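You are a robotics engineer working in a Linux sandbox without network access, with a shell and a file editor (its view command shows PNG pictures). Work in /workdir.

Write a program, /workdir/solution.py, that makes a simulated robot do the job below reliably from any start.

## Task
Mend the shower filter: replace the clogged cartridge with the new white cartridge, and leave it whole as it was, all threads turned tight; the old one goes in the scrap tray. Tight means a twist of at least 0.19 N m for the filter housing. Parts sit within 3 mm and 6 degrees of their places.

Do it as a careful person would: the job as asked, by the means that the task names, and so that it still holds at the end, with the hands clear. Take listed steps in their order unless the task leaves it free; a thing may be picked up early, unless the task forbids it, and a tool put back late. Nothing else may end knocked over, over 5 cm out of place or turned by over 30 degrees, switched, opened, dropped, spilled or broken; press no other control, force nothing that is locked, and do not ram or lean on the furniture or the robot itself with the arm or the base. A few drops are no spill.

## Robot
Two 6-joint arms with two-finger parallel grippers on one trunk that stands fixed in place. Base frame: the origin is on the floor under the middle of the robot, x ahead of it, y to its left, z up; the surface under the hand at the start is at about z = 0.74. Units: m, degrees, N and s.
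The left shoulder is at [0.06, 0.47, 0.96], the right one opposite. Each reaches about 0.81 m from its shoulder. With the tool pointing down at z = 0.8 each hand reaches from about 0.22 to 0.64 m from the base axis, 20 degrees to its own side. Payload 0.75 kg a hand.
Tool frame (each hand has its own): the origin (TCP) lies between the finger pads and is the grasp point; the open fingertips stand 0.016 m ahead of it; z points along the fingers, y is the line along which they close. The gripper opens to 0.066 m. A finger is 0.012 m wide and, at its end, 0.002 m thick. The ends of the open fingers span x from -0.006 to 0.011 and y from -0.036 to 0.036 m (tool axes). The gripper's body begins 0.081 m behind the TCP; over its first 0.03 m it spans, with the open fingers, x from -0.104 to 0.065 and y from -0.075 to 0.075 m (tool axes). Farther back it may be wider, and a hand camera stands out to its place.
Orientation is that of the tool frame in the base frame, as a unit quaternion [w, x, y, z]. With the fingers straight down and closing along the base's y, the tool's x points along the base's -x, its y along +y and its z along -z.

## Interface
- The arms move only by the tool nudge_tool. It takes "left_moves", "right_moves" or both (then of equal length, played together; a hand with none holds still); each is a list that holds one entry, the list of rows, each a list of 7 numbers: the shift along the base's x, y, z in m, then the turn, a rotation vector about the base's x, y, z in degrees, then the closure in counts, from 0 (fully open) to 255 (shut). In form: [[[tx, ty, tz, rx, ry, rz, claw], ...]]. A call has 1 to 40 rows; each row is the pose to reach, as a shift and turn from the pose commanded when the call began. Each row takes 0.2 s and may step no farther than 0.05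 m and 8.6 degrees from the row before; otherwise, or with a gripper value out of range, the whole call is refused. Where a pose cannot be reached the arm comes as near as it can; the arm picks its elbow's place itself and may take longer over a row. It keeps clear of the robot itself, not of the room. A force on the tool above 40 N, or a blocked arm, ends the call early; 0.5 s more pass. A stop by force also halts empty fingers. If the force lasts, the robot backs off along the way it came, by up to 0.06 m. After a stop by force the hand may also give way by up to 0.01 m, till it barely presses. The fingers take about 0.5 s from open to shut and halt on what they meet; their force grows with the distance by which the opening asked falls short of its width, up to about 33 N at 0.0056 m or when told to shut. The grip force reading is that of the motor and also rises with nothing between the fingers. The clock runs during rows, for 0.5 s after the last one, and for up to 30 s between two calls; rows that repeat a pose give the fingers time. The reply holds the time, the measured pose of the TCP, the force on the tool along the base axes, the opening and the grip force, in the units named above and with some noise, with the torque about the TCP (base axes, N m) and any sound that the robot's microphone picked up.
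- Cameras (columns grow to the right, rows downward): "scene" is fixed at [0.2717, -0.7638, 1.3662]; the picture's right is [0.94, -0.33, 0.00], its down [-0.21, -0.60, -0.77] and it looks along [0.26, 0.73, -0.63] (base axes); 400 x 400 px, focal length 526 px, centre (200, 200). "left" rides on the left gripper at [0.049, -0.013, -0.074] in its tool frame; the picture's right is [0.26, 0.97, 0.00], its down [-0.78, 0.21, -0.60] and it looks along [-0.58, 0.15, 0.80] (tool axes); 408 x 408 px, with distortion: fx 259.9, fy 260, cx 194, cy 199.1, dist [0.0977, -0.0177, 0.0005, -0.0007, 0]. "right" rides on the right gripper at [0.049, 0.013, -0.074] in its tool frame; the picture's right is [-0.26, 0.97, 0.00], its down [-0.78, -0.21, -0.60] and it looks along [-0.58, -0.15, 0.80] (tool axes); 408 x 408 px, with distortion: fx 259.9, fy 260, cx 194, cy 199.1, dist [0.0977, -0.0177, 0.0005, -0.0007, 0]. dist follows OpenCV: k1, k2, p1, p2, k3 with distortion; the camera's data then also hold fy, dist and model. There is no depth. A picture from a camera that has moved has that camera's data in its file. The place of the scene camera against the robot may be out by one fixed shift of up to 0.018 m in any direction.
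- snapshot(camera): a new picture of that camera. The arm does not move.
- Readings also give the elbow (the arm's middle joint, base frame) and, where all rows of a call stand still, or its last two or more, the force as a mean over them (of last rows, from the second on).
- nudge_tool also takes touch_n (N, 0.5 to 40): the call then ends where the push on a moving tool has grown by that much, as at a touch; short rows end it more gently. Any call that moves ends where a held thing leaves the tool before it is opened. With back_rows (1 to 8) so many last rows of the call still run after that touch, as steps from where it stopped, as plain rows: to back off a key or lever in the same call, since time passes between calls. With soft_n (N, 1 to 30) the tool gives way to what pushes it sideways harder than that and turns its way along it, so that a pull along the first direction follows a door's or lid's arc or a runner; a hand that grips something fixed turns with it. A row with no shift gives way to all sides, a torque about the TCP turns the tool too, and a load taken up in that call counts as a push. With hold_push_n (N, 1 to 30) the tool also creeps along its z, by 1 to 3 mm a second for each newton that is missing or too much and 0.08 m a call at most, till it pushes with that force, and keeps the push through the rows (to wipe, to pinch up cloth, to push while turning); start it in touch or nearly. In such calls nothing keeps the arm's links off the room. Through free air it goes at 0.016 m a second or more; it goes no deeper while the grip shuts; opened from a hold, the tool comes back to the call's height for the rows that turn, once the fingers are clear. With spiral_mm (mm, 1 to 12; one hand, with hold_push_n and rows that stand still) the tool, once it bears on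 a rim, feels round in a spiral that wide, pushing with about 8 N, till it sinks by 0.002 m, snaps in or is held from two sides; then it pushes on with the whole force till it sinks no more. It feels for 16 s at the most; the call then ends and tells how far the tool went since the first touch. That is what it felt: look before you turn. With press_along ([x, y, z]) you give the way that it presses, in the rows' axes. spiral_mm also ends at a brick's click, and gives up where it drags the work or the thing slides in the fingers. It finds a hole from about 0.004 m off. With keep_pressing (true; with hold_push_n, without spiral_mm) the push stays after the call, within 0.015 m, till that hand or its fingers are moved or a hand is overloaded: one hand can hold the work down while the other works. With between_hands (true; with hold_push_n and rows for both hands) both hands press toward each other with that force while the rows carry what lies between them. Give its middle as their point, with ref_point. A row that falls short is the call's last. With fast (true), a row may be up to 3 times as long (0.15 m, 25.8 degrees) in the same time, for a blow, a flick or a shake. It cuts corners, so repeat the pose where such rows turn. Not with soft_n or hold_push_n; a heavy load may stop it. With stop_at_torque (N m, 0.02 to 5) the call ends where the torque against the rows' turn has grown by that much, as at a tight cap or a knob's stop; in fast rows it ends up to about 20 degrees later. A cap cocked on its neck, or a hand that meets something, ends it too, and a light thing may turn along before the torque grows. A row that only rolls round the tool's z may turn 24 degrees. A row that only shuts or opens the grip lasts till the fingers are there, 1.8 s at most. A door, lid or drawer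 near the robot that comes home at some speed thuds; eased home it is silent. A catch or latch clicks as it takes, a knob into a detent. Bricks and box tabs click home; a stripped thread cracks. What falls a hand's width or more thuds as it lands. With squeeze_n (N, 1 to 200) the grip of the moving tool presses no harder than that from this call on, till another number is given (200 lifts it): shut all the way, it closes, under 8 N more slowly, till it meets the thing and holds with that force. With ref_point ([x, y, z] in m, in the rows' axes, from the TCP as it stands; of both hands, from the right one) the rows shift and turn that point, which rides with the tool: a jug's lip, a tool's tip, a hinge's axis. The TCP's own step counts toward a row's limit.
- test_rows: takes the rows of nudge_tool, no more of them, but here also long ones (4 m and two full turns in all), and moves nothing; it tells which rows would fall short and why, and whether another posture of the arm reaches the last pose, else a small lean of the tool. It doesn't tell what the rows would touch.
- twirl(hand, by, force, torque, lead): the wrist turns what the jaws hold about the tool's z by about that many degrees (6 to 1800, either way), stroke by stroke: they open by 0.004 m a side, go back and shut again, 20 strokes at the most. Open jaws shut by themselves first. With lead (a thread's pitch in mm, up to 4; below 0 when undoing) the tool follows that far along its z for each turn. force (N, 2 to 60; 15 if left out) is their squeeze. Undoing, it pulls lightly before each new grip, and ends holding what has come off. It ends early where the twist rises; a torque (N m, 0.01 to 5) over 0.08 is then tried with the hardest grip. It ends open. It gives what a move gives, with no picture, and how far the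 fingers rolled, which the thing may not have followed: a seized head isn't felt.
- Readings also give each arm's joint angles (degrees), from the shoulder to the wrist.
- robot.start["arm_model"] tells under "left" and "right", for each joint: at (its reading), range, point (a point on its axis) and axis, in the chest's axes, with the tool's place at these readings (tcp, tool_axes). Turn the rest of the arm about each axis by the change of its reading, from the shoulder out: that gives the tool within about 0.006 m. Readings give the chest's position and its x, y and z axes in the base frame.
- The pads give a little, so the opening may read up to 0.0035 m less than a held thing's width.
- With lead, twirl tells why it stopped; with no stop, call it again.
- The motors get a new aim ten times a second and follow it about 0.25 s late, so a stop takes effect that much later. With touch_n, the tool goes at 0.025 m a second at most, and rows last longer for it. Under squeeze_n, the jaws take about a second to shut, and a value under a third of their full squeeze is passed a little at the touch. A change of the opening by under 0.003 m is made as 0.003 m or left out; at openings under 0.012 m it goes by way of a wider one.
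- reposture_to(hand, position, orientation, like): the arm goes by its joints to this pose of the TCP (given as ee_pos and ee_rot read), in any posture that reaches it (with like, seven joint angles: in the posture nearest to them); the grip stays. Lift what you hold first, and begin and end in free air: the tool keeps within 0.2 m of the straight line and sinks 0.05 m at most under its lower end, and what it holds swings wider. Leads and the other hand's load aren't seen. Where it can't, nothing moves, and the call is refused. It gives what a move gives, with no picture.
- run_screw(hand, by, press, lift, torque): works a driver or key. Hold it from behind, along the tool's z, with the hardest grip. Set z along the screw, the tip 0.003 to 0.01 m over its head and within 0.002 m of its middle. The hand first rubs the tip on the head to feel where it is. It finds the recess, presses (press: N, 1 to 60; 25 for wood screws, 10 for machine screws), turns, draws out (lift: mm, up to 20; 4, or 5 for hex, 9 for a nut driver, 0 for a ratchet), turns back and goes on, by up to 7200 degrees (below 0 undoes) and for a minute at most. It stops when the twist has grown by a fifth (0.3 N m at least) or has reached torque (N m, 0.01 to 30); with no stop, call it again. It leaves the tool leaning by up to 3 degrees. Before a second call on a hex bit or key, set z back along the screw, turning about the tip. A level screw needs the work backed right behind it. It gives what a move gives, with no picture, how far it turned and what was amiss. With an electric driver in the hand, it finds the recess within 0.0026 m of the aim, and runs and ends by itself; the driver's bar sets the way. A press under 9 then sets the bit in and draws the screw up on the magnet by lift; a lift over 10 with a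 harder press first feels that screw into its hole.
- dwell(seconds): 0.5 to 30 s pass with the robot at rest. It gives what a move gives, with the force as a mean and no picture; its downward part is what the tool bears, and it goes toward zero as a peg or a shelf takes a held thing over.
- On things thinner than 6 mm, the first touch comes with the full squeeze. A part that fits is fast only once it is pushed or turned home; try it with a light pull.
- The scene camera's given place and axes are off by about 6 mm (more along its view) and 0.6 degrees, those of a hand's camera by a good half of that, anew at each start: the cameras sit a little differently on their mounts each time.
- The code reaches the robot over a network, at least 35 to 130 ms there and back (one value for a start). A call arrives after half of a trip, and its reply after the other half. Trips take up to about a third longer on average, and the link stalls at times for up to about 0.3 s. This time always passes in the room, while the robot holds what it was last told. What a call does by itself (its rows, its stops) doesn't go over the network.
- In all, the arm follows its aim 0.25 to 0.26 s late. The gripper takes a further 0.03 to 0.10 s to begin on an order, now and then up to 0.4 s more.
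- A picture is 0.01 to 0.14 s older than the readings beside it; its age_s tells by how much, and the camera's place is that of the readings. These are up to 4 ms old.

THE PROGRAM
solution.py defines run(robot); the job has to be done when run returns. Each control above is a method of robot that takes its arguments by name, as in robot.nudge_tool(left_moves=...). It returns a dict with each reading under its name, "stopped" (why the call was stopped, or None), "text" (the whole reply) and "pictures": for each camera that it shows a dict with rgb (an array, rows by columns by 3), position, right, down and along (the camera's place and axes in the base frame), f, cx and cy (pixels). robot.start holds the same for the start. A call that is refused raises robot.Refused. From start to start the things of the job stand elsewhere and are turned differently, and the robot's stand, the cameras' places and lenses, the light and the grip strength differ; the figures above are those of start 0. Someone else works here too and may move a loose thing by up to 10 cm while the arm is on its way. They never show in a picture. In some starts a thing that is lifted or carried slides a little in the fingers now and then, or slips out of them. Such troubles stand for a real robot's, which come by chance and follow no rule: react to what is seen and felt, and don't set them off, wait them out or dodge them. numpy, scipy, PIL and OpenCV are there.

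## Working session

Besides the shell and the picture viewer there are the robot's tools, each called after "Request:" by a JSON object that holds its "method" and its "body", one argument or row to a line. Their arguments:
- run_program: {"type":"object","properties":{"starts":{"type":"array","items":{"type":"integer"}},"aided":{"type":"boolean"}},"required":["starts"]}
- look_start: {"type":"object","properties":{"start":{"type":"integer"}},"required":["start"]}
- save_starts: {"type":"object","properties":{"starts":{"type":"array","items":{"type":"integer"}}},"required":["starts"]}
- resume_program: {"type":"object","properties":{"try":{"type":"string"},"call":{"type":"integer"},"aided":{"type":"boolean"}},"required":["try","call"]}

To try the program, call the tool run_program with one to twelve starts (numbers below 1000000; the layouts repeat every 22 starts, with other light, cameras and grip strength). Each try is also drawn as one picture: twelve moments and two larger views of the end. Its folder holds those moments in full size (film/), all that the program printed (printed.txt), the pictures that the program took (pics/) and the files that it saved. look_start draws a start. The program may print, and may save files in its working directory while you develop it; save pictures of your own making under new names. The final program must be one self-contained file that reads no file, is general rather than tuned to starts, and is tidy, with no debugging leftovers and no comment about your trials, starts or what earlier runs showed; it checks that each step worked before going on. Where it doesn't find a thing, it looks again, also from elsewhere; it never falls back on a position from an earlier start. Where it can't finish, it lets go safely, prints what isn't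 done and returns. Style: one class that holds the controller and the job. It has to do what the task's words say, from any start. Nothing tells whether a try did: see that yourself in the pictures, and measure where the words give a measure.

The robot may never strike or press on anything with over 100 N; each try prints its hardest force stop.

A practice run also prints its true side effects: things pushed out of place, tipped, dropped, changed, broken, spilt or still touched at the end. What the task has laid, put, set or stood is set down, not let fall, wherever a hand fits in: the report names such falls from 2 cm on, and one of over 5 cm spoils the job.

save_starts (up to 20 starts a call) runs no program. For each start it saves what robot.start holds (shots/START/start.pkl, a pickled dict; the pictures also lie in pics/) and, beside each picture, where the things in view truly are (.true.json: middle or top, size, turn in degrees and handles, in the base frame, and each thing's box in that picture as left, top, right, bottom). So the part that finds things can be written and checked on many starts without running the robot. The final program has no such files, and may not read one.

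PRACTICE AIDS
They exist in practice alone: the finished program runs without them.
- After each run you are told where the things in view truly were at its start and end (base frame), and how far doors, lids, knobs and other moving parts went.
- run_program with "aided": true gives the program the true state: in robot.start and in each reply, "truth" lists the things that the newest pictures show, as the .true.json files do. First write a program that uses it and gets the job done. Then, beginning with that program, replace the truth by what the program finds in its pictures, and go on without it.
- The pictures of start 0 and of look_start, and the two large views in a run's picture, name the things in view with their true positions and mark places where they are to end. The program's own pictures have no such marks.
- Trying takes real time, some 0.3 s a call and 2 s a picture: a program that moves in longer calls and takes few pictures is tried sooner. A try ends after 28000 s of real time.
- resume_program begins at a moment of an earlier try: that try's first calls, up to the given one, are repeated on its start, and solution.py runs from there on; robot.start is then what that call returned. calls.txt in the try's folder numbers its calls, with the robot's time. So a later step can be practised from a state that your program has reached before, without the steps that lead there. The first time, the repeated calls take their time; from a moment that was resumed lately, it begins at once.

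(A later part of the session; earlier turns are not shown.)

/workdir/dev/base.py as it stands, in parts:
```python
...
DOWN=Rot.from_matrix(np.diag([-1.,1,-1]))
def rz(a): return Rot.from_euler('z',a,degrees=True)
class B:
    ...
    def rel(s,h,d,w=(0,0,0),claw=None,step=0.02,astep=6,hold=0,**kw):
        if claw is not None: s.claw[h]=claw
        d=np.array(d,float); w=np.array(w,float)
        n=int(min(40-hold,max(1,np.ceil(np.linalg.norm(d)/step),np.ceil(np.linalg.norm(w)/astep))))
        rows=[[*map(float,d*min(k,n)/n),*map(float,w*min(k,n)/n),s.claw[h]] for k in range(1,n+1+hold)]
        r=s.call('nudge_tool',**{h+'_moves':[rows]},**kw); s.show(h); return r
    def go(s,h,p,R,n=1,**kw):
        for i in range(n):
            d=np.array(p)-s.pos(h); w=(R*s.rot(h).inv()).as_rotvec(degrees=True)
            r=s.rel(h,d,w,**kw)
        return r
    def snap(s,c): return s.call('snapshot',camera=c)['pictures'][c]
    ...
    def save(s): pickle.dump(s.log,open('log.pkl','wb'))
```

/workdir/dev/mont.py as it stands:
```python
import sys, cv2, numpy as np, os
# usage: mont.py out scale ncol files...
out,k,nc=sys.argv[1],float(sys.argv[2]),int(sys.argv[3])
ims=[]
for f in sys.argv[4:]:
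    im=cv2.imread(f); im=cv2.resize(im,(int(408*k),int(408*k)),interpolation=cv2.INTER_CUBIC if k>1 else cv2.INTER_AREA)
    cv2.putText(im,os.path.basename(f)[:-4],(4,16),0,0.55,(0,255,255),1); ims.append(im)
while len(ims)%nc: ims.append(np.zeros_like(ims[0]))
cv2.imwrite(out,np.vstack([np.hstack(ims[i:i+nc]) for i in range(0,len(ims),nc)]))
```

```bash
cd /workdir; head -24 runs/005_start0/printed.txt; ls runs/005_start0/pics; python3 dev/mont.py dev/v.png 1.2 3 runs/005_start0/pics/{007_right,008_scene,010_right,016_right,018_right,019_scene}.png
```

```text
1  r t 3.0 p [ 0.5664 -0.3148  0.9467] rv [-0.2  0.5 -0.1] F [-10.8, -3.9, -1.9] T [0.09, -0.16, -0.02] w 0.0659 0.1 None 
2  r t 3.7 p [ 0.5702 -0.3136  0.9505] rv [ 0.  -0.3 -0.2] F [-12.7, -3.2, -1.7] T [0.14, -0.14, -0.02] w 0.0659 0.0 None 
3  r t 4.9 p [ 0.5708 -0.3125  0.9047] rv [ 0.1 -0.6  0.1] F [2.0, -0.2, 1.8] T [-0.07, 0.1, -0.02] w 0.0659 0.1 None 
4  r t 5.7 p [ 0.5699 -0.3121  0.8989] rv [ 0.  -0.1  0. ] F [-1.0, -0.7, 1.0] T [0.06, -0.09, 0.0] w 0.0659 0.1 None 
5  r t 7.4 p [ 0.5676 -0.3127  0.8512] rv [0. 0. 0.] F [2.3, 0.0, 1.6] T [-0.03, 0.18, 0.01] w 0.0659 0.0 None 
6  r t 8.2 p [ 0.567  -0.313   0.8479] rv [-0.1  0.2  0. ] F [-3.8, -1.8, 1.7] T [-0.02, 0.1, -0.01] w 0.0659 0.0 None 
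     filter head [0.569, -0.313, 0.801] yaw -81.0 tilt 0
     filter housing [0.569, -0.313, 0.821] yaw -81.0 tilt 0
9  r t 9.8 p [ 0.567  -0.3126  0.8478] rv [-0.1  0.2  0.1] F [-8.4, -2.6, 1.6] T [-0.08, -0.25, 0.0] w 0.0578 33.3 None 
    ["right joints allow a turn about the tool's z of: [150.0, -190.0]"]
     filter head [0.569, -0.313, 0.802] yaw -81.0 tilt 0
     filter housing [0.569, -0.313, 0.821] yaw -81.0 tilt 0
11  r t 11.5 p [ 0.5691 -0.3183  0.8479] rv [ 0.   0.3 14.1] F [-2.8, -2.2, 1.7] T [0.04, -0.08, -0.07] w 0.0578 32.3 None 
    ["right joints allow a turn about the tool's z of: [170.0, -170.0]"]
     filter head [0.571, -0.319, 0.802] yaw -67.0 tilt 0
     filter housing [0.571, -0.319, 0.822] yaw -67.0 tilt 0
13  r t 13.2 p [ 0.5683 -0.3136  0.8476] rv [ 0.1  0.1 29.3] F [-0.5, -0.8, 3.4] T [-0.12, -0.13, -0.14] w 0.0578 32.6 None 
    ["right joints allow a turn about the tool's z of: [180.0, -160.0]"]
     filter head [0.57, -0.313, 0.802] yaw -52.0 tilt 0
     filter housing [0.57, -0.313, 0.821] yaw -52.0 tilt 0
15  r t 14.8 p [ 0.57   -0.3232  0.8479] rv [-0.1  0.7 43.6] F [-10.7, -5.9, 3.5] T [-0.28, -0.43, -0.13] w 0.0578 32.6 None 
    ["right joints allow a turn about the tool's z of: [200.0, -140.0]"]
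     filter head [0.571, -0.322, 0.802] yaw -38.0 tilt 1
     filter housing [0.571, -0.322, 0.822] yaw -38.0 tilt 1
000_left.json
000_left.png
000_right.json
000_right.png
000_scene.json
000_scene.png
008_right.json
008_right.png
009_scene.json
009_scene.png
011_right.json
011_right.png
013_right.json
013_right.png
015_right.json
015_right.png
018_right.json
018_right.png
020_right.json
020_right.png
021_scene.json
021_scene.png
025_right.json
025_right.png[ WARN:0@0.006] global loadsave.cpp:275 findDecoder imread_('runs/005_start0/pics/007_right.png'): can't open/read file: check file path/integrity
Traceback (most recent call last):
  File "/workdir/dev/mont.py", line 6, in <module>
    im=cv2.imread(f); im=cv2.resize(im,(int(408*k),int(408*k)),interpolation=cv2.INTER_CUBIC if k>1 else cv2.INTER_AREA)
                         ~~~~~~~~~~^^^^^^^^^^^^^^^^^^^^^^^^^^^^^^^^^^^^^^^^^^^^^^^^^^^^^^^^^^^^^^^^^^^^^^^^^^^^^^^^^^^^^
cv2.error: OpenCV(4.12.0) /io/opencv/modules/imgproc/src/resize.cpp:4208: error: (-215:Assertion failed) !ssize.empty() in function 'resize'
```

View /workdir/dev/v.png

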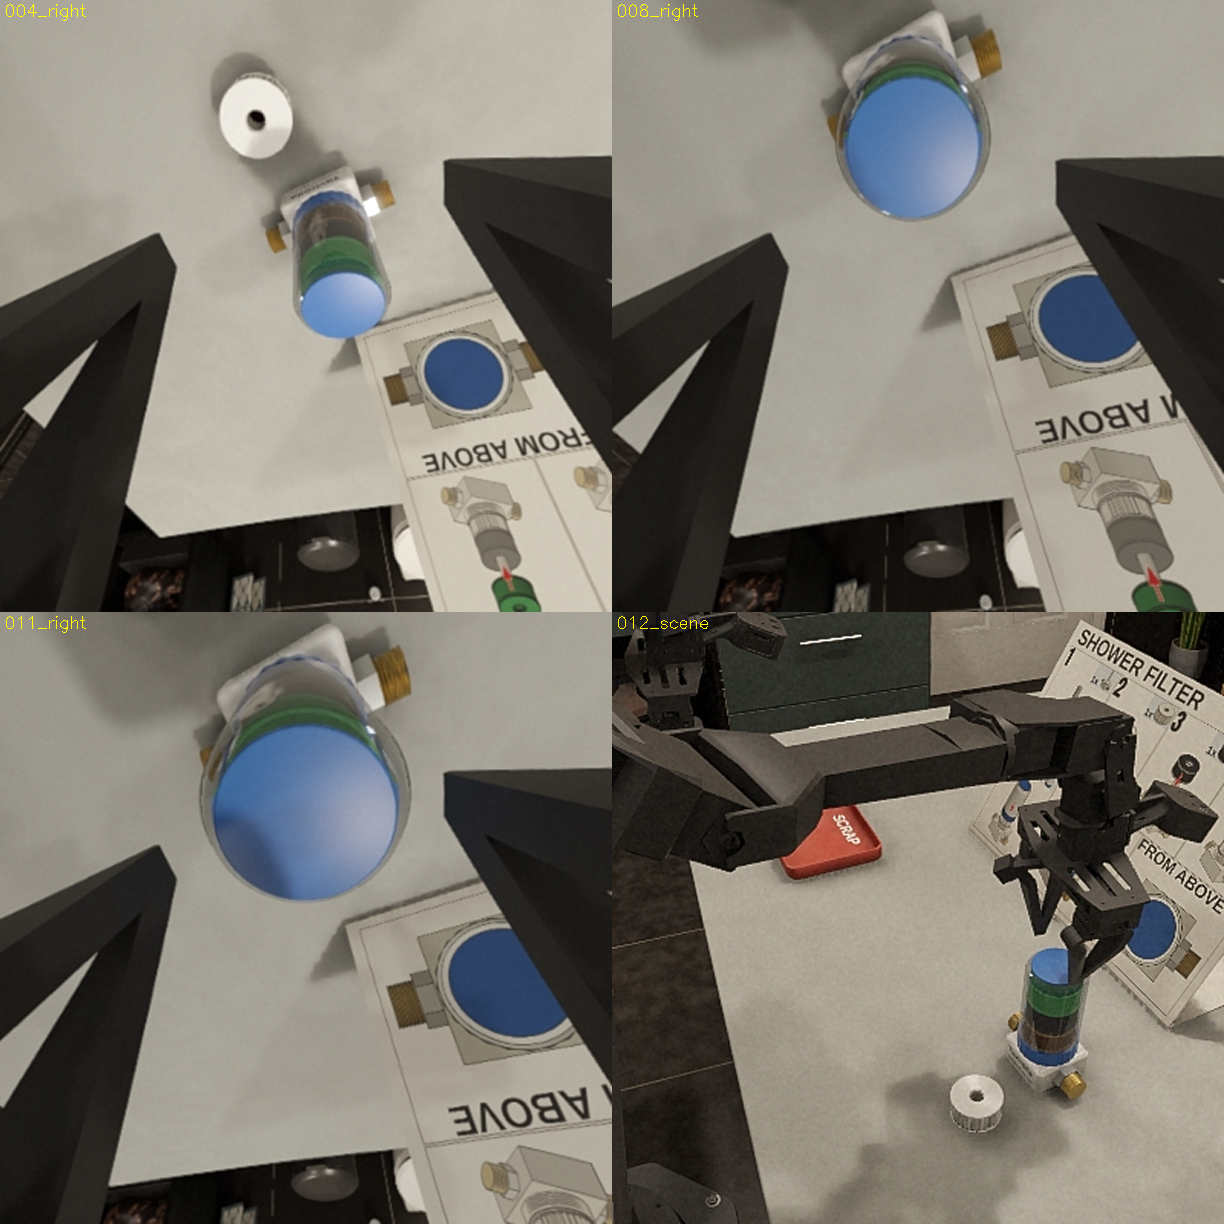

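```bash
cd /workdir; cat > dev/vis.py <<'E'
import numpy as np, cv2, pickle, json
from scipy.spatial.transform import Rotation as Rot
np.set_printoptions(precision=4,suppress=True,linewidth=200)
def quat(q): return Rot.from_quat([q[1],q[2],q[3],q[0]])
def camR(p):
    R=np.array([p['right'],p['down'],p['along']]).T; u,_,v=np.linalg.svd(R); return u@v
def KD(p): return np.array([[p['f'],0,p['cx']],[0,p.get('fy',p['f']),p['cy']],[0,0,1.]]), np.array(p.get('dist',np.zeros(5)),float)
def proj(p,X,R=None,c=None):
    R=camR(p) if R is None else R; c=p['position'] if c is None else c
    Y=(np.atleast_2d(X)-c)@R; K,D=KD(p)
    return cv2.projectPoints(Y.astype(float),np.zeros(3),np.zeros(3),K,D)[0][:,0]
def circle(c,r,n=60):
    a=np.linspace(0,2*np.pi,n,endpoint=False); return np.array(c)+r*np.c_[np.cos(a),np.sin(a),0*a]
def draw(im,uv,k,col=(0,0,255)):
    cv2.polylines(im,[np.round(((uv+.5)*k-.5)*16).astype(np.int32)],True,col,1,cv2.LINE_AA,4)
def up(p,k): return cv2.resize(np.ascontiguousarray(p['rgb'][:,:,::-1]),None,fx=k,fy=k,interpolation=cv2.INTER_CUBIC)
def truth(s):
    th={}
    for cam in ['scene','left','right']:
        for t in json.load(open(f'/workdir/shots/{s}/pics/000_{cam}.true.json'))['things']: th[t['name']]=t
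    return th
def start(s): return pickle.load(open(f'/workdir/shots/{s}/start.pkl','rb'))
E
cat > dev/e1.py <<'E'
from vis import *
for s in range(22):
    st=start(s); th=truth(s); p=st['pictures']['right']
    c=np.array(th['white cartridge']['centre']); c[2]=0.765
    uv=proj(p,c)[0]
    g=p['rgb'].astype(float).mean(2)
    g1=cv2.GaussianBlur(g,(0,0),2); g2=cv2.GaussianBlur(g,(0,0),8)
    m=np.zeros_like(g); 
    ring=np.min([np.roll(np.roll(g1,int(9*np.sin(a)),0),int(9*np.cos(a)),1) for a in np.arange(8)*np.pi/4],0)-g1
    yy,xx=np.mgrid[:408,:408]; ring[np.hypot(xx-uv[0],yy-uv[1])>40]=0
    y,x=np.unravel_index(ring.argmax(),g.shape)
    R=quat(st['right_ee_rot']).as_matrix()
    print(s,uv.round(1),(x-uv[0]).round(1),(y-uv[1]).round(1),int(ring.max()),'cam in tool',R.T@(p['position']-st['right_ee_pos']),R.T@p['along'],p['f'],p['cx'],p['cy'],p['dist'][:2])
E
cd dev; python3 e1.py
```

```text
0 [270.4 116.3] 5.6 -3.3 117 cam in tool [ 0.0482  0.0134 -0.0743] [-0.578  -0.1519  0.8018] 259.9 194.0 199.1 [ 0.0977 -0.0177]
1 [299.3 199.2] -15.3 5.8 2 cam in tool [ 0.0476  0.0125 -0.0748] [-0.5784 -0.1511  0.8017] 259.9 194.0 199.1 [ 0.0977 -0.0177]
2 [264.6  56.7] 9.4 -0.7 148 cam in tool [ 0.0478  0.013  -0.0746] [-0.5769 -0.1522  0.8026] 259.9 194.0 199.1 [ 0.0977 -0.0177]
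3 [187.7 121.2] 6.3 5.8 133 cam in tool [ 0.0489  0.0121 -0.0741] [-0.576  -0.1534  0.8028] 259.9 194.0 199.1 [ 0.0977 -0.0177]
4 [234.3 142.2] -1.3 8.8 135 cam in tool [ 0.0483  0.0129 -0.074 ] [-0.5776 -0.1516  0.8022] 259.9 194.0 199.1 [ 0.0977 -0.0177]
5 [207.5  60.8] 13.5 -4.8 173 cam in tool [ 0.0491  0.0135 -0.0745] [-0.5778 -0.1507  0.8022] 259.9 194.0 199.1 [ 0.0977 -0.0177]
6 [265.2 125.1] 7.8 -2.1 82 cam in tool [ 0.0492  0.013  -0.0743] [-0.5785 -0.1513  0.8016] 259.9 194.0 199.1 [ 0.0977 -0.0177]
7 [237.1 145.8] -12.1 6.2 109 cam in tool [ 0.0484  0.0122 -0.0743] [-0.5772 -0.1517  0.8025] 259.9 194.0 199.1 [ 0.0977 -0.0177]
8 [177.1  77.5] -10.1 14.5 148 cam in tool [ 0.0482  0.013  -0.0743] [-0.578  -0.1527  0.8016] 259.9 194.0 199.1 [ 0.0977 -0.0177]
9 [229.7  83.5] -10.7 1.5 172 cam in tool [ 0.0482  0.0137 -0.0745] [-0.575  -0.1533  0.8036] 259.9 194.0 199.1 [ 0.0977 -0.0177]
10 [157.7 133.5] 6.3 -2.5 108 cam in tool [ 0.0489  0.0133 -0.0745] [-0.5756 -0.1532  0.8033] 259.9 194.0 199.1 [ 0.0977 -0.0177]
11 [174.7 158.1] 0.3 10.9 120 cam in tool [ 0.0488  0.013  -0.0742] [-0.576  -0.1513  0.8033] 259.9 194.0 199.1 [ 0.0977 -0.0177]
12 [157.  163.5] -7.0 12.5 89 cam in tool [ 0.0445  0.0124 -0.0693] [-0.5762 -0.1538  0.8027] 259.9 194.0 199.1 [ 0.0977 -0.0177]
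13 [214.4  92.3] 2.6 -1.3 166 cam in tool [ 0.0479  0.0126 -0.0745] [-0.5746 -0.1537  0.8039] 259.9 194.0 199.1 [ 0.0977 -0.0177]
14 [123.8 180.2] 12.2 -2.2 7 cam in tool [ 0.0484  0.0126 -0.0745] [-0.5739 -0.1542  0.8043] 259.9 194.0 199.1 [ 0.0977 -0.0177]
15 [214.8 145.5] 15.2 -15.5 112 cam in tool [ 0.0478  0.0127 -0.0745] [-0.577  -0.1542  0.802 ] 259.9 194.0 199.1 [ 0.0977 -0.0177]
16 [147.1 154.6] -6.1 -9.6 118 cam in tool [ 0.0493  0.0125 -0.0744] [-0.5758 -0.1537  0.803 ] 259.9 194.0 199.1 [ 0.0977 -0.0177]
17 [117.3 113.8] -1.3 -18.8 130 cam in tool [ 0.0485  0.0124 -0.0743] [-0.5756 -0.1521  0.8035] 259.9 194.0 199.1 [ 0.0977 -0.0177]
18 [241.2  95.5] 14.8 -0.5 143 cam in tool [ 0.0492  0.0134 -0.0745] [-0.5759 -0.1525  0.8032] 259.9 194.0 199.1 [ 0.0977 -0.0177]
19 [193.1 167.7] -6.1 -9.7 110 cam in tool [ 0.0492  0.0133 -0.0746] [-0.5773 -0.1527  0.8021] 259.9 194.0 199.1 [ 0.0977 -0.0177]
20 [197.  152.8] 6.0 -0.8 122 cam in tool [ 0.0485  0.0124 -0.0743] [-0.5767 -0.1518  0.8028] 259.9 194.0 199.1 [ 0.0977 -0.0177]
21 [142.4 147.8] -4.4 16.2 96 cam in tool [ 0.0477  0.0129 -0.0742] [-0.5765 -0.1521  0.8028] 259.9 194.0 199.1 [ 0.0977 -0.0177]
```

```bash
cd /workdir; cat > solution.py <<'E'
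import sys; sys.path.insert(0,'/workdir/dev')
from base import *
def run(robot):
    b=B(robot); h='right'
    rng=np.random.default_rng(1)
    b.go('left',[0.33,0.3,1.0],DOWN)
    base=np.array([0.39,-0.2,0.96])
    for d in [(0.04,0,0),(-0.04,0,0),(0,0.04,0),(0,-0.04,0),(0,0,0.04)]:
        b.go(h,base+d,DOWN); b.go(h,base,DOWN); b.snap(h)
    for i in range(36):
        p=np.array([rng.uniform(0.30,0.46),rng.uniform(-0.38,-0.08),rng.uniform(0.92,1.03)])
        yaw=np.degrees(np.arctan2(-0.15-p[1],0.65-p[0]))+rng.uniform(-30,30)
        t=rng.uniform(-12,12,2)*(i>=18)
        b.go(h,p,Rot.from_rotvec([t[0],t[1],0],degrees=True)*rz(yaw)*DOWN); b.snap(h)
    b.go(h,[0.40,-0.48,0.93],Rot.from_rotvec([0,20,0],degrees=True)*DOWN)
    for c in [0,60,120,180,255]:
        b.rel(h,[0,0,0],claw=c); b.snap(h)
    b.save()
E
```

```text
(no output)
```

Request:
{"method": "run_program", "body": {
  "starts": [15,2],
  "aided": true
}}

```text
start 15: the program ran to its end; ended at 110 s after 99 calls; force stops 0; side effects: none; picture: runs/006_start15/film.png
truly, at the start (base frame, m): filter head middle [0.542, -0.193, 0.801], turned -59.0 degrees; white cartridge middle [0.494, -0.317, 0.752], turned -82.0 degrees; black cartridge middle [0.542, -0.193, 0.819], turned -59.0 degrees; green cartridge middle [0.542, -0.193, 0.844], turned -59.0 degrees; filter housing middle [0.542, -0.193, 0.821], turned -59.0 degrees; clogged cartridge middle [0.542, -0.193, 0.794], turned -59.0 degrees; scrap top [0.405, 0.109, 0.744], turned -62.0 degrees; scrap tray middle [0.405, 0.109, 0.751], turned -62.0 degrees; leaflet middle [0.742, -0.093, 0.873], turned -86.0 degrees
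truly, at the end (base frame, m): white cartridge middle [0.494, -0.317, 0.752], turned -82.0 degrees; green cartridge middle [0.542, -0.193, 0.844], turned -59.0 degrees; scrap top [0.405, 0.109, 0.744], turned -62.0 degrees; scrap tray middle [0.405, 0.109, 0.751], turned -62.0 degrees
] T [-0.08, 0.14, -0.01] w 0.0661 0.0 None 
61  r t 71.3 p [ 0.4558 -0.1491  1.0076] rv [ 3.6  9.2 14.8] F [-9.0, -6.6, -3.5] T [0.01, -0.14, -0.01] w 0.0661 0.1 None 
63  r t 73.3 p [ 0.4096 -0.2289  0.9233] rv [-8.2 -6.5 18.1] F [6.9, 5.1, -0.5] T [-0.02, 0.1, -0.07] w 0.0661 0.1 None 
65  r t 75.0 p [ 0.3783 -0.1474  0.9567] rv [-0.7 -9.7 15. ] F [-5.0, -5.7, -0.9] T [0.01, -0.09, 0.05] w 0.0661 0.1 None 
67  r t 77.0 p [ 0.453  -0.2574  0.951 ] rv [-5.   9.7 49.3] F [-7.0, -4.2, -2.0] T [0.18, -0.07, -0.04] w 0.0661 0.1 None 
69  r t 79.2 p [ 0.3359 -0.2622  0.9464] rv [ 0.8 12.1 39.9] F [6.3, 4.8, -0.9] T [-0.11, 0.06, 0.05] w 0.0661 0.0 None 
71  r t 81.5 p [ 0.398  -0.1739  0.9776] rv [-3.9 10.1 -6.5] F [-6.9, -5.9, -1.9] T [0.02, -0.06, 0.02] w 0.0661 0.0 None 
73  r t 83.3 p [ 0.3297 -0.0789  0.9938] rv [  2.3  -2.2 -19.9] F [5.3, 7.0, 0.9] T [-0.04, 0.13, 0.03] w 0.0661 0.0 None 
75  r t 85.8 p [ 0.3643 -0.231   0.9257] rv [12.1 -5.5 14.5] F [5.6, 4.3, 0.0] T [-0.12, 0.06, 0.06] w 0.0661 0.1 None 
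77  r t 87.8 p [ 0.4163 -0.2488  0.9491] rv [-11.5   0.1  47. ] F [-5.3, -4.6, -1.7] T [0.09, -0.04, 0.01] w 0.0661 0.0 None 
79  r t 89.5 p [ 0.4621 -0.3002  1.0092] rv [ 7.9  0.7 44.8] F [-4.9, -1.4, -2.6] T [-0.02, -0.12, -0.06] w 0.0661 0.2 None 
81  r t 92.3 p [ 0.358  -0.154   0.9256] rv [-4.1 -1.3 -2.3] F [-5.0, -5.2, -0.4] T [0.02, 0.03, 0.01] w 0.0661 0.0 None 
83  r t 94.7 p [ 0.3235 -0.3074  0.985 ] rv [ 7.6  1.4 19.1] F [5.2, 3.3, 0.6] T [-0.01, -0.13, 0.0] w 0.0661 0.0 None 
85  r t 97.4 p [ 0.4316 -0.1662  0.9843] rv [ 6.9 -5.2 -9.5] F [-5.9, -4.5, -1.8] T [0.11, -0.04, -0.04] w 0.0661 0.0 None 
87  r t 99.6 p [ 0.3147 -0.09    0.9784] rv [0.7 2.3 6.2] F [-5.2, -6.0, -2.4] T [0.07, -0.13, 0.01] w 0.0661 0.0 None 
89  r t 104.5 p [ 0.3983 -0.4747  0.9328] rv [ 1.2 20.1  0. ] F [-6.2, 0.7, -1.3] T [0.06, -0.18, -0.04] w 0.0661 0.0 None 
90  r t 105.3 p [ 0.3985 -0.4748  0.9329] rv [ 1.2 20.1  0. ] F [-5.3, -0.8, -1.2] T [0.05, -0.17, -0.02] w 0.0661 0.2 None 
92  r t 106.3 p [ 0.3984 -0.4749  0.9331] rv [ 1.2 20.4  0. ] F [-5.7, 0.2, -1.7] T [0.05, -0.19, -0.07] w 0.05 0.1 None 
94  r t 107.4 p [ 0.3986 -0.4753  0.9333] rv [ 1.  20.4  0. ] F [-4.6, 0.0, -0.8] T [0.06, -0.12, -0.03] w 0.0349 0.1 None 
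96  r t 108.4 p [ 0.3988 -0.4752  0.9333] rv [ 1.2 20.4  0.1] F [-4.4, 0.4, -0.3] T [-0.1, 0.02, -0.02] w 0.0191 0.0 None 
98  r t 109.5 p [ 0.399  -0.4756  0.9334] rv [ 1.  20.4  0.1] F [-5.1, 0.9, -1.2] T [0.07, -0.05, -0.04] w 0.0 22.8 None

start 2: the program ran to its end; ended at 112 s after 99 calls; force stops 0; side effects: none; picture: runs/006_start2/film.png
truly, at the start (base frame, m): filter head middle [0.537, -0.212, 0.801], turned -81.0 degrees; white cartridge middle [0.409, -0.337, 0.752], turned -105.0 degrees; black cartridge middle [0.537, -0.212, 0.819], turned -81.0 degrees; green cartridge middle [0.537, -0.212, 0.844], turned -81.0 degrees; filter housing middle [0.537, -0.212, 0.821], turned -81.0 degrees; clogged cartridge middle [0.537, -0.212, 0.794], turned -81.0 degrees; scrap top [0.44, 0.152, 0.744], turned -92.0 degrees; scrap tray middle [0.44, 0.152, 0.751], turned -92.0 degrees; leaflet middle [0.738, -0.106, 0.873], turned -86.0 degrees
truly, at the end (base frame, m): filter head middle [0.537, -0.212, 0.801], turned -81.0 degrees; white cartridge middle [0.409, -0.337, 0.752], turned -105.0 degrees; black cartridge middle [0.537, -0.212, 0.819], turned -81.0 degrees; green cartridge middle [0.537, -0.212, 0.844], turned -81.0 degrees; filter housing middle [0.537, -0.212, 0.821], turned -81.0 degrees; clogged cartridge middle [0.537, -0.212, 0.794], turned -81.0 degrees; scrap top [0.44, 0.152, 0.744], turned -92.0 degrees; scrap tray middle [0.44, 0.152, 0.751], turned -92.0 degrees
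.4, 3.7, -0.1] T [-0.06, 0.14, 0.01] w 0.066 0.1 None 
61  r t 73.2 p [ 0.4549 -0.1524  1.0052] rv [ 3.5  9.1 15. ] F [-9.8, -7.3, -4.5] T [0.03, -0.15, -0.01] w 0.066 0.0 None 
63  r t 75.1 p [ 0.4087 -0.2271  0.9244] rv [-8.1 -6.3 18. ] F [6.0, 4.6, -1.2] T [0.0, 0.16, -0.06] w 0.066 0.2 None 
65  r t 76.8 p [ 0.3814 -0.1481  0.9572] rv [-0.7 -9.5 15.1] F [-4.2, -5.9, -1.5] T [0.03, -0.17, 0.06] w 0.066 0.1 None 
67  r t 78.9 p [ 0.4544 -0.2569  0.9529] rv [-4.9  9.3 48.9] F [-7.9, -4.8, -1.8] T [0.18, -0.09, 0.02] w 0.066 0.0 None 
69  r t 81.0 p [ 0.3324 -0.2619  0.9429] rv [ 0.7 12.7 40.1] F [5.2, 4.2, 0.0] T [-0.15, 0.08, 0.04] w 0.066 0.1 None 
71  r t 83.3 p [ 0.3972 -0.1727  0.981 ] rv [-3.8  9.3 -6.1] F [-7.1, -4.6, -1.2] T [0.15, -0.07, -0.02] w 0.066 0.0 None 
73  r t 85.2 p [ 0.3344 -0.0816  0.9915] rv [  2.8  -1.6 -20.4] F [6.5, 8.1, 0.3] T [-0.05, 0.16, -0.02] w 0.066 0.1 None 
75  r t 87.8 p [ 0.3594 -0.23    0.9301] rv [11.4 -5.8 14.5] F [5.3, 4.4, 0.0] T [-0.12, 0.14, 0.02] w 0.066 0.1 None 
77  r t 89.9 p [ 0.4178 -0.2489  0.9458] rv [-11.3   0.   47.4] F [-6.2, -4.1, -1.4] T [0.15, -0.09, -0.01] w 0.066 0.0 None 
79  r t 91.7 p [ 0.4611 -0.3003  1.008 ] rv [ 7.8  0.7 44.8] F [-4.1, -1.7, -2.4] T [-0.01, -0.14, 0.01] w 0.066 0.1 None 
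81  r t 94.4 p [ 0.357  -0.1534  0.9289] rv [-4.  -1.3 -2.5] F [-5.3, -4.3, -0.8] T [-0.04, 0.08, -0.05] w 0.066 0.1 None 
83  r t 96.9 p [ 0.3239 -0.3089  0.9814] rv [ 7.6  1.6 19.1] F [5.4, 2.4, -0.2] T [0.02, -0.17, -0.04] w 0.066 0.0 None 
85  r t 99.6 p [ 0.4351 -0.1652  0.9855] rv [ 7.2 -5.6 -9.6] F [-5.9, -5.1, -1.8] T [0.15, -0.08, 0.05] w 0.066 0.1 None 
87  r t 101.9 p [ 0.3131 -0.0898  0.9803] rv [0.5 2.3 6.5] F [-4.2, -7.0, -2.5] T [0.06, -0.18, -0.02] w 0.066 0.0 None 
89  r t 106.8 p [ 0.3961 -0.4766  0.9301] rv [ 1.  20.1 -0.1] F [-7.1, 1.0, -0.9] T [0.04, -0.17, -0.01] w 0.066 0.1 None 
90  r t 107.6 p [ 0.3962 -0.4768  0.9299] rv [ 1.  20.2 -0.1] F [-6.8, -0.5, -0.7] T [0.08, -0.16, -0.06] w 0.066 0.0 None 
92  r t 108.7 p [ 0.3966 -0.4771  0.9304] rv [ 0.9 20.3 -0.2] F [-6.7, 0.2, -0.2] T [0.07, -0.13, -0.02] w 0.05 0.0 None 
94  r t 109.8 p [ 0.3967 -0.4772  0.9301] rv [ 0.9 20.4 -0.2] F [-5.8, -0.3, -1.4] T [0.06, -0.16, -0.04] w 0.035 0.1 None 
96  r t 110.8 p [ 0.3965 -0.4774  0.93  ] rv [ 0.8 20.5 -0.1] F [-6.4, -0.3, -0.9] T [0.06, -0.19, -0.01] w 0.019 0.0 None 
98  r t 111.9 p [ 0.3967 -0.4774  0.9301] rv [ 0.8 20.5 -0.1] F [-4.5, -0.5, -0.3] T [-0.01, 0.02, 0.03] w 0.0 26.1 None
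```

```bash
cd /workdir; f=$(ls runs/006_start15/pics/*_right.png); python3 dev/mont.py dev/v.png 0.6 6 $(echo "$f" | sed -n '2p;8p;10p;14p;20p;26p;30p;34p;38p;42p;43p;44p;45p;46p;47p')
```

```text
(no output)
```

View /workdir/dev/v.png

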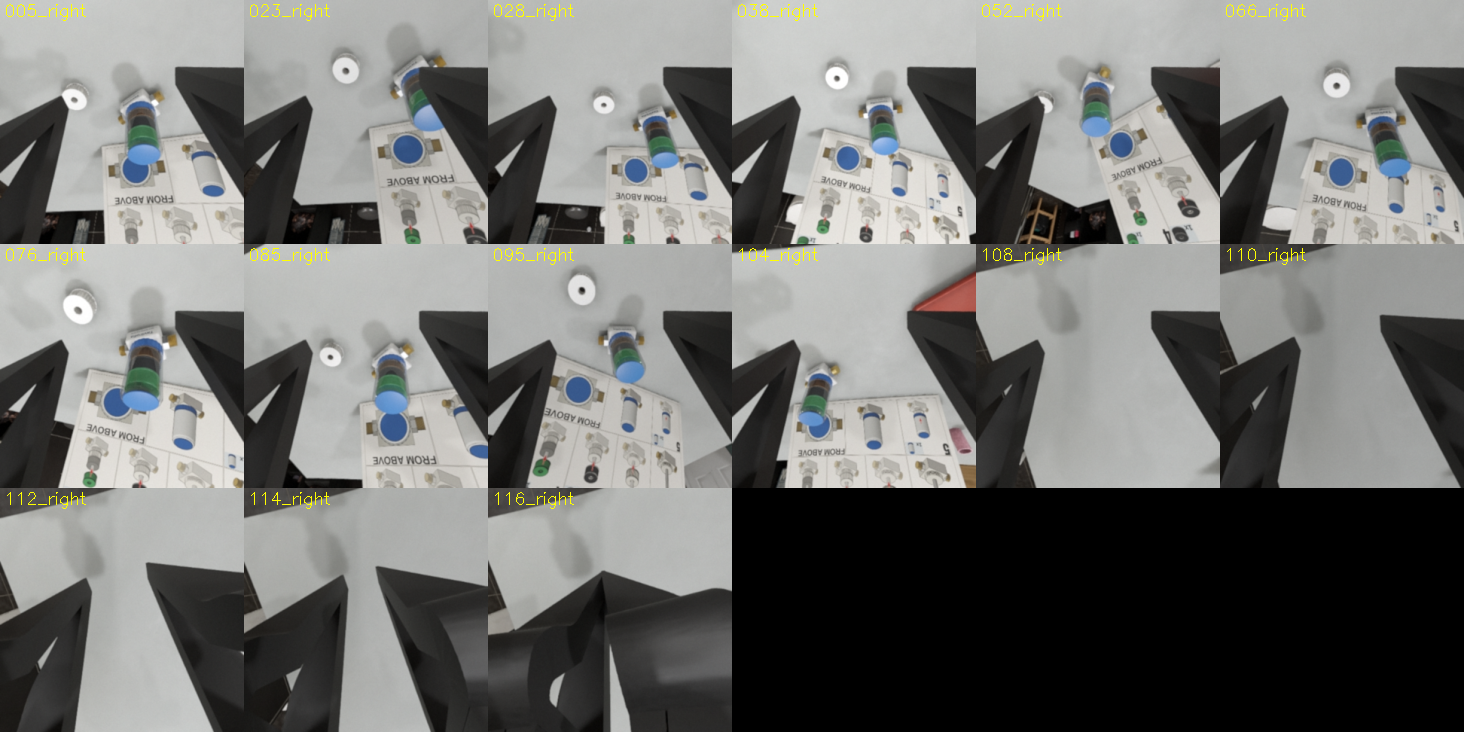

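```bash
cd /workdir/dev; cat > sfm.py <<'E'
from vis import *
import sys
from scipy.optimize import least_squares
from scipy.sparse import lil_matrix
def load(run,h='right'):
    log=pickle.load(open(f'/workdir/runs/{run}/log.pkl','rb')); V=[]; last=None
    for n,r in log:
        if 'right_ee_pos' in r: last=r
        if n=='snapshot' and h in r['pictures']: V.append((r['pictures'][h],last))
    return log[0][1],V
def fk(m,q):
    R=np.eye(3); t=np.zeros(3); P=[];A=[]
    for i in range(7):
        a=np.array(m['axis'][i]); p=np.array(m['point'][i])
        if not a.any(): continue
        a=a/np.linalg.norm(a); P.append(R@p+t+[0,0,0.96]); A.append(R@a)
        Ri=Rot.from_rotvec(a*np.radians(q[i]-m['at'][i])).as_matrix()
        t=t+R@(p-Ri@p); R=R@Ri
    return np.array(P),np.array(A),R@m['tcp']+t+[0,0,0.96],R@np.array(m['tool_axes']).T
def tracks(V):
    sift=cv2.SIFT_create(1500,contrastThreshold=0.02)
    G=[cv2.cvtColor(p['rgb'],cv2.COLOR_RGB2GRAY) for p,_ in V]
    mask=(cv2.erode((np.percentile(G,80,axis=0)>75).astype(np.uint8),np.ones((9,9)))*255)
    F=[]
    for (p,_),g in zip(V,G):
        k,d=sift.detectAndCompute(cv2.resize(g,None,fx=2,fy=2,interpolation=cv2.INTER_CUBIC),cv2.resize(mask,None,fx=2,fy=2))
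        uv=(np.array([x.pt for x in k])-0.25+0.5)/2-0.5; K,D=KD(p)
        F.append((cv2.undistortPoints(uv[:,None],K,D)[:,0],d))
    par={}
    def find(a):
        while par.setdefault(a,a)!=a: a=par[a]
        return a
    bf=cv2.BFMatcher()
    for i in range(len(V)):
        for j in range(i):
            m=[a for a,b in bf.knnMatch(F[i][1],F[j][1],k=2) if a.distance<0.6*b.distance]
            if len(m)<15: continue
            a=F[i][0][[x.queryIdx for x in m]]; b=F[j][0][[x.trainIdx for x in m]]
            H,inl=cv2.findHomography(a,b,cv2.RANSAC,0.7/260)
            if H is None or inl.sum()<12: continue
            for x,o in zip(m,inl.ravel()):
                if o: par[find((i,x.queryIdx))]=find((j,x.trainIdx))
    T={}
    for a in list(par): T.setdefault(find(a),[]).append(a)
    T=[t for t in T.values() if len(t)>=6 and len({a for a,_ in t})==len(t)]
    return [[(i,F[i][0][k]) for i,k in t] for t in T]
if __name__=='__main__':
    run=sys.argv[1]; st,V=load(run); V=V[:41]
    T=tracks(V); print(len(T),np.bincount([i for t in T for i,_ in t]))
    pickle.dump(T,open(f'tr_{run}.pkl','wb'))
    m=st['arm_model']['right']
    for p,r in V[::10]:
        P,A,t,R=fk(m,r['right_joint angles']); print(t-r['right_ee_pos'],(Rot.from_matrix(R)*quat(r['right_ee_rot']).inv()).as_rotvec(degrees=True), R.T@(p['position']-t))
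E
python3 sfm.py 006_start15; python3 sfm.py 006_start2
```

```text
431 [186 197 174 187 190 138 161 173 172 186 154 130 234 225 122 149 146 171 185 171 152 193 206 102 196 177 111 227 212 208  88  16 133 179 223 146 211 162 185 193 203]
[0.     0.0001 0.0005] [ 0.0503 -0.0181  0.0442] [ 0.0478  0.0125 -0.0736]
[-0.0003  0.0004 -0.0001] [0.1118 0.0922 0.0711] [ 0.0483  0.0119 -0.0747]
[-0.     -0.0001 -0.0003] [-0.0356  0.0692 -0.0816] [ 0.048   0.0127 -0.0746]
[-0.0001 -0.     -0.0001] [-0.0888 -0.041   0.044 ] [ 0.0481  0.012  -0.075 ]
[ 0.0001 -0.0002  0.    ] [-0.0472 -0.0674 -0.0209] [ 0.0478  0.0128 -0.0744]
467 [179 209 190 202 221  97 165 177 173 180 118 137 243 202 111 133 125 174 178 186 145 208 211 123 220 180 105 181 209 187  80  11 165 182 211 133 179 157 199 194 180]
[ 0.0001 -0.      0.0002] [ 0.0199  0.013  -0.0889] [ 0.0482  0.0131 -0.074 ]
[-0.0001 -0.0004 -0.0001] [ 0.1071  0.0831 -0.0651] [ 0.0478  0.0126 -0.0745]
[ 0.0001  0.0001 -0.0002] [-0.0366  0.0883 -0.0514] [ 0.0479  0.0131 -0.0745]
[0.0001 0.0003 0.0003] [ 0.0192 -0.0421  0.0083] [ 0.0485  0.0125 -0.0746]
[ 0.0001  0.0001 -0.0003] [0.0219 0.0559 0.0506] [ 0.0482  0.0132 -0.0746]
```

```bash
cd /workdir/dev; cat > ba.py <<'E'
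from sfm import *
run=sys.argv[1]; st,V=load(run); V=V[:41]; T=pickle.load(open(f'tr_{run}.pkl','rb'))
m=st['arm_model']['right']; N=len(V)
C0=np.array([p['position'] for p,_ in V]); R0=np.array([camR(p) for p,_ in V])
FK=[fk(m,r['right_joint angles']) for _,r in V]
oi=np.array([i for t in T for i,_ in t]); oj=np.array([j for j,t in enumerate(T) for _ in t]); ouv=np.array([u for t in T for _,u in t])
def tri(C,R):
    d=np.einsum('nij,nj->ni',R[oi],np.c_[ouv,np.ones(len(ouv))]); d/=np.linalg.norm(d,axis=1)[:,None]
    M=np.eye(3)-d[:,:,None]*d[:,None]; A=np.zeros((len(T),3,3)); b=np.zeros((len(T),3))
    np.add.at(A,oj,M); np.add.at(b,oj,np.einsum('nij,nj->ni',M,C[oi]))
    return np.linalg.solve(A+1e-9*np.eye(3),b[...,None])[...,0]
def rep(C,R):
    X=tri(C,R); Y=np.einsum('nji,nj->ni',R[oi],X[oj]-C[oi]); return (Y[:,:2]/Y[:,2:]-ouv)*260
def joint(dq):
    C=C0.copy(); R=R0.copy()
    for n in range(N):
        P,A,_,_=FK[n]
        for k in range(5,-1,-1):
            Rk=Rot.from_rotvec(A[k]*dq[n,k]).as_matrix(); C[n]=P[k]+Rk@(C[n]-P[k]); R[n]=Rk@R[n]
    return C,R
def he(C,R,x): return C+np.einsum('nij,j->ni',R,x[:3]), R@Rot.from_rotvec(x[3:6]).as_matrix()
d=np.radians(1)
def fit(name,f,sig):
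    sig=np.array(sig)
    r=least_squares(lambda x:np.r_[rep(*f(x*sig)).ravel(),x*0.3],np.zeros(len(sig)),loss='soft_l1',f_scale=0.5,max_nfev=30)
    x=r.x*sig; e=rep(*f(x)); print(name,'med',np.median(np.linalg.norm(e,axis=1)).round(3),'\n  mm',x[:3]*1000,'deg',np.degrees(x[3:6]).round(2),np.degrees(x[6:]).round(2))
    return x,f(x)
print('none',np.median(np.linalg.norm(rep(C0,R0),axis=1)))
HE=[0.004]*3+[0.4*d]*3
fit('he',lambda x:he(C0,R0,x),[0.01]*3+[3*d]*3)
x,(C,R)=fit('he+q',lambda x:he(*joint(np.tile(x[6:12],(N,1))),x),HE+[2*d]*6)
G=np.array([[np.dot(np.cross(t+Rt@[0,0,-0.1]-P[k],[0,0,-1]),A[k]) for k in range(6)] for P,A,t,Rt in FK])
Gn=(G-G.mean(0))/(G.std(0)+1e-9)
x2,(C,R)=fit('he+q+g',lambda x:he(*joint(x[6:12]+x[12:18]*Gn),x),HE+[2*d]*6+[d]*6)
print(G.mean(0),G.std(0))
# per-image residual pose as joint errors
X=tri(C,R)
for n in range(N):
    k=oi==n
    def f(y):
        Y=(X[oj[k]]-C[n]-y[:3])@(Rot.from_rotvec(y[3:]).as_matrix()@R[n]); return np.r_[((Y[:,:2]/Y[:,2:]-ouv[k])*260).ravel(),y[:3]/0.003]
    r=least_squares(f,np.zeros(6),loss='soft_l1',f_scale=0.5)
    print(n,(r.x[:3]*1000).round(1),np.degrees(r.x[3:]).round(2),np.median(np.abs(r.fun)).round(2),V[n][0]['age_s'],V[n][1]['right_joint angles'],G[n].round(3)[3:5])
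E
time python3 ba.py 006_start15;
```

```text
none 8.872952856806297
he med 6.292 
  mm [ 46.2105  -2.5634 -14.6917] deg [-0.05 -0.36 -7.06] []
he+q med 0.263 
  mm [-1.4441  0.432   8.0904] deg [-0.19  0.08 -0.19] [-0.01 -0.02  0.01 -4.79  0.35 -0.48]
he+q+g med 0.262 
  mm [-1.86    0.4981  8.1926] deg [-0.16  0.34 -0.52] [ 0.   -0.01  0.01 -4.8   0.34 -0.05 -0.    0.   -0.01  0.01  0.01 -0.  ]
[ 0.      0.4151  0.2904  0.     -0.0014 -0.    ] [0.     0.0576 0.0092 0.0065 0.0071 0.    ]
0 [-0.1  0.3  0. ] [-0.01 -0.02 -0.01] 0.1 0.022 [39.4, 16.3, 0.0, 88.5, 0.1, 75.6, 39.4] [-0.    -0.001]
1 [0.1 0.1 0.1] [-0.04  0.01 -0.04] 0.1 0.045 [39.5, 13.3, 0.0, 91.1, -0.1, 74.4, 39.5] [0.    0.002]
2 [0.5 0.2 0.2] [ 0.01  0.01 -0.01] 0.11 0.046 [39.5, 16.9, 0.0, 87.9, 0.1, 76.4, 39.6] [-0.    -0.002]
3 [-0.   0.4  0.2] [-0.    0.01 -0.05] 0.1 0.049 [38.8, 13.5, 0.0, 91.1, 0.1, 74.6, 38.6] [-0.     0.001]
4 [ 0.1 -0.2  0.2] [ 0.    0.03 -0.01] 0.1 0.05 [39.5, 15.2, 0.0, 88.1, 0.0, 76.2, 39.4] [0.    0.001]
5 [-0.2 -0.   0. ] [0.   0.01 0.01] 0.1 0.036 [49.3, 29.7, 0.0, 72.2, 0.0, 78.8, 34.1] [ 0.    -0.001]
6 [0.5 0.  0.1] [-0.04  0.06  0.03] 0.14 0.024 [29.5, 16.0, 0.0, 84.6, 0.2, 80.1, 31.2] [-0.    -0.001]
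7 [0.1 0.1 0.3] [-0.    0.01  0.  ] 0.11 0.034 [48.5, 16.3, 0.0, 87.4, -0.5, 76.0, 52.5] [0.001 0.   ]
8 [ 0.2 -0.1 -0.4] [ 0.01 -0.02  0.04] 0.11 0.022 [32.1, -4.6, 0.0, 107.2, 0.4, 77.5, 20.0] [-0.001 -0.   ]
9 [0.3 0.2 0.2] [-0.05  0.06 -0.05] 0.1 0.042 [37.8, 28.4, 0.0, 65.0, -0.1, 87.1, 47.2] [ 0.    -0.001]
10 [-0.6  0.1 -0.3] [ 0.02 -0.04 -0.03] 0.12 0.041 [21.3, 0.3, 0.0, 103.0, 1.2, 77.8, -31.7] [-0.002 -0.002]
11 [ 0.4 -0.   0.1] [-0.    0.06 -0.01] 0.1 0.019 [45.6, 0.3, 0.0, 106.5, -1.1, 74.2, 60.0] [ 0.002 -0.002]
12 [-0.5 -0.2 -0.6] [ 0.03 -0.08 -0.01] 0.11 0.039 [26.5, 3.7, 0.0, 94.6, 0.7, 81.9, -4.7] [-0.001 -0.   ]
13 [-0.4  0.2  0.1] [-0.03 -0.01 -0.01] 0.11 0.017 [51.8, 14.2, 0.0, 84.0, -0.5, 81.9, 37.2] [ 0.001 -0.   ]
14 [-0.2 -0.1 -0. ] [-0.   -0.02  0.  ] 0.12 0.049 [22.5, -10.4, 0.0, 110.1, 1.0, 80.8, -31.8] [-0.002 -0.001]
15 [-0.6  0.2 -0.2] [ 0.02 -0.04  0.01] 0.12 0.047 [18.3, -10.3, 0.0, 114.4, -0.3, 75.6, -32.0] [0.001 0.001]
16 [-0.3 -0.1 -0.1] [ 0.    0.   -0.01] 0.11 0.022 [45.9, 7.0, 0.0, 91.9, -0.3, 81.5, 11.3] [ 0.001 -0.001]
17 [ 0.2 -0.3 -0.2] [ 0.05 -0.03  0.04] 0.11 0.042 [29.8, 17.1, 0.0, 81.6, -0.3, 81.7, 31.7] [ 0.001 -0.001]
18 [ 0.4  0.3 -0.4] [-0.04 -0.01 -0.05] 0.1 0.028 [44.0, 33.7, 0.0, 53.1, -0.5, 93.5, 68.3] [ 0.001 -0.001]
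19 [0.4 0.4 0.8] [-0.05  0.12 -0.02] 0.11 0.03 [15.7, 7.8, 0.0, 90.4, 1.1, 83.1, -7.6] [-0.002 -0.002]
20 [ 0.6 -0.5  0.2] [0.05 0.08 0.05] 0.15 0.026 [22.5, 6.0, 0.0, 100.9, -0.6, 73.3, 15.6] [ 0.001 -0.   ]
21 [-0.1  0.3 -0. ] [ 0.01 -0.01 -0.02] 0.11 0.024 [47.5, 5.3, 0.0, 101.8, -0.5, 72.4, 27.1] [0.001 0.001]
22 [-0.3  0.4 -0.3] [-0.03 -0.08 -0.05] 0.11 0.034 [36.7, 22.8, 0.0, 68.5, -0.1, 88.7, 35.1] [ 0. -0.]
23 [-0.1 -0.3  0. ] [0.02 0.01 0.04] 0.16 0.038 [23.6, 23.2, 0.0, 80.1, -2.2, 85.8, 10.4] [ 0.004 -0.016]
24 [-0.3  0.3  0.1] [-0.02 -0.03 -0.04] 0.11 0.047 [17.7, 5.0, 0.0, 103.1, 4.1, 70.1, -17.5] [-0.006  0.003]
25 [ 0.   0.1 -0.1] [-0.    0.01  0.03] 0.1 0.035 [47.9, 22.8, 0.0, 69.6, -4.7, 86.8, 60.6] [0.008 0.001]
26 [-0.1 -0.1 -0.2] [-0.02 -0.05 -0.03] 0.11 0.023 [31.9, -4.1, 0.0, 115.7, -2.4, 73.0, 17.4] [ 0.004 -0.008]
27 [0.1 0.6 0.3] [-0.02  0.07 -0.09] 0.13 0.022 [36.1, 38.9, 0.0, 41.8, 7.8, 105.6, 22.9] [-0.013 -0.011]
28 [ 0.1  0.3 -0.4] [-0.05 -0.03 -0.03] 0.1 0.018 [39.4, 16.0, 0.0, 96.0, -11.2, 67.0, 25.4] [0.017 0.001]
29 [-0.2 -0.1 -0.3] [-0.02 -0.05 -0.01] 0.11 0.018 [48.4, 15.9, 0.0, 89.3, -7.4, 68.1, 35.8] [0.012 0.011]
30 [-0.5  0.3  0. ] [-0.05 -0.02 -0.07] 0.17 0.028 [30.2, 26.2, 0.0, 74.5, -4.0, 89.2, -18.9] [ 0.007 -0.017]
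31 [-0.2 -0.1  0.1] [ 0.06  0.03 -0.  ] 0.14 0.021 [34.8, 8.5, 0.0, 102.2, 3.8, 80.6, -6.3] [-0.006 -0.02 ]
32 [-0.2 -0.  -0.6] [-0.02 -0.11 -0.01] 0.13 0.028 [39.5, 26.1, 0.0, 69.6, 3.9, 94.4, 45.9] [-0.007 -0.017]
33 [-0.2 -0.2 -0.2] [ 0.03 -0.01  0.  ] 0.11 0.048 [55.9, 21.6, 0.0, 73.0, -1.1, 82.4, 75.9] [0.002 0.005]
34 [-0.2  0.2  0.4] [ 0.01  0.07 -0.06] 0.11 0.036 [33.9, 4.3, 0.0, 112.3, 10.3, 53.4, 13.8] [-0.013  0.016]
35 [-0.4 -0.4 -0.8] [ 0.03 -0.18  0.05] 0.13 0.022 [36.9, 16.0, 0.0, 90.9, -11.1, 76.1, -7.3] [ 0.018 -0.006]
36 [-0.2  0.1 -0.1] [-0.01 -0.02 -0.03] 0.12 0.032 [19.4, 16.1, 0.0, 78.7, 7.7, 86.4, -26.0] [-0.013 -0.002]
37 [ 0.2 -0.1  0. ] [-0.    0.01  0.04] 0.1 0.043 [48.3, 20.0, 0.0, 88.9, -3.7, 73.6, 51.6] [ 0.006 -0.004]
38 [ 0.1 -0.5 -0.3] [ 0.08 -0.01  0.05] 0.1 0.021 [26.7, -8.1, 0.0, 114.0, 8.0, 73.4, 5.2] [-0.013  0.001]
39 [-0.1 -0.4 -0.5] [ 0.05 -0.06  0.1 ] 0.09 0.018 [38.7, 18.9, 0.0, 79.2, 1.5, 73.4, 47.8] [-0.002  0.015]
40 [-0.2 -0.1 -0.2] [-0.02 -0.04  0.01] 0.11 0.039 [55.2, 21.0, 0.0, 76.8, 2.2, 83.1, 48.7] [-0.004 -0.002]
real	0m4.128s
user	0m7.415s
sys	0m0.108s
```

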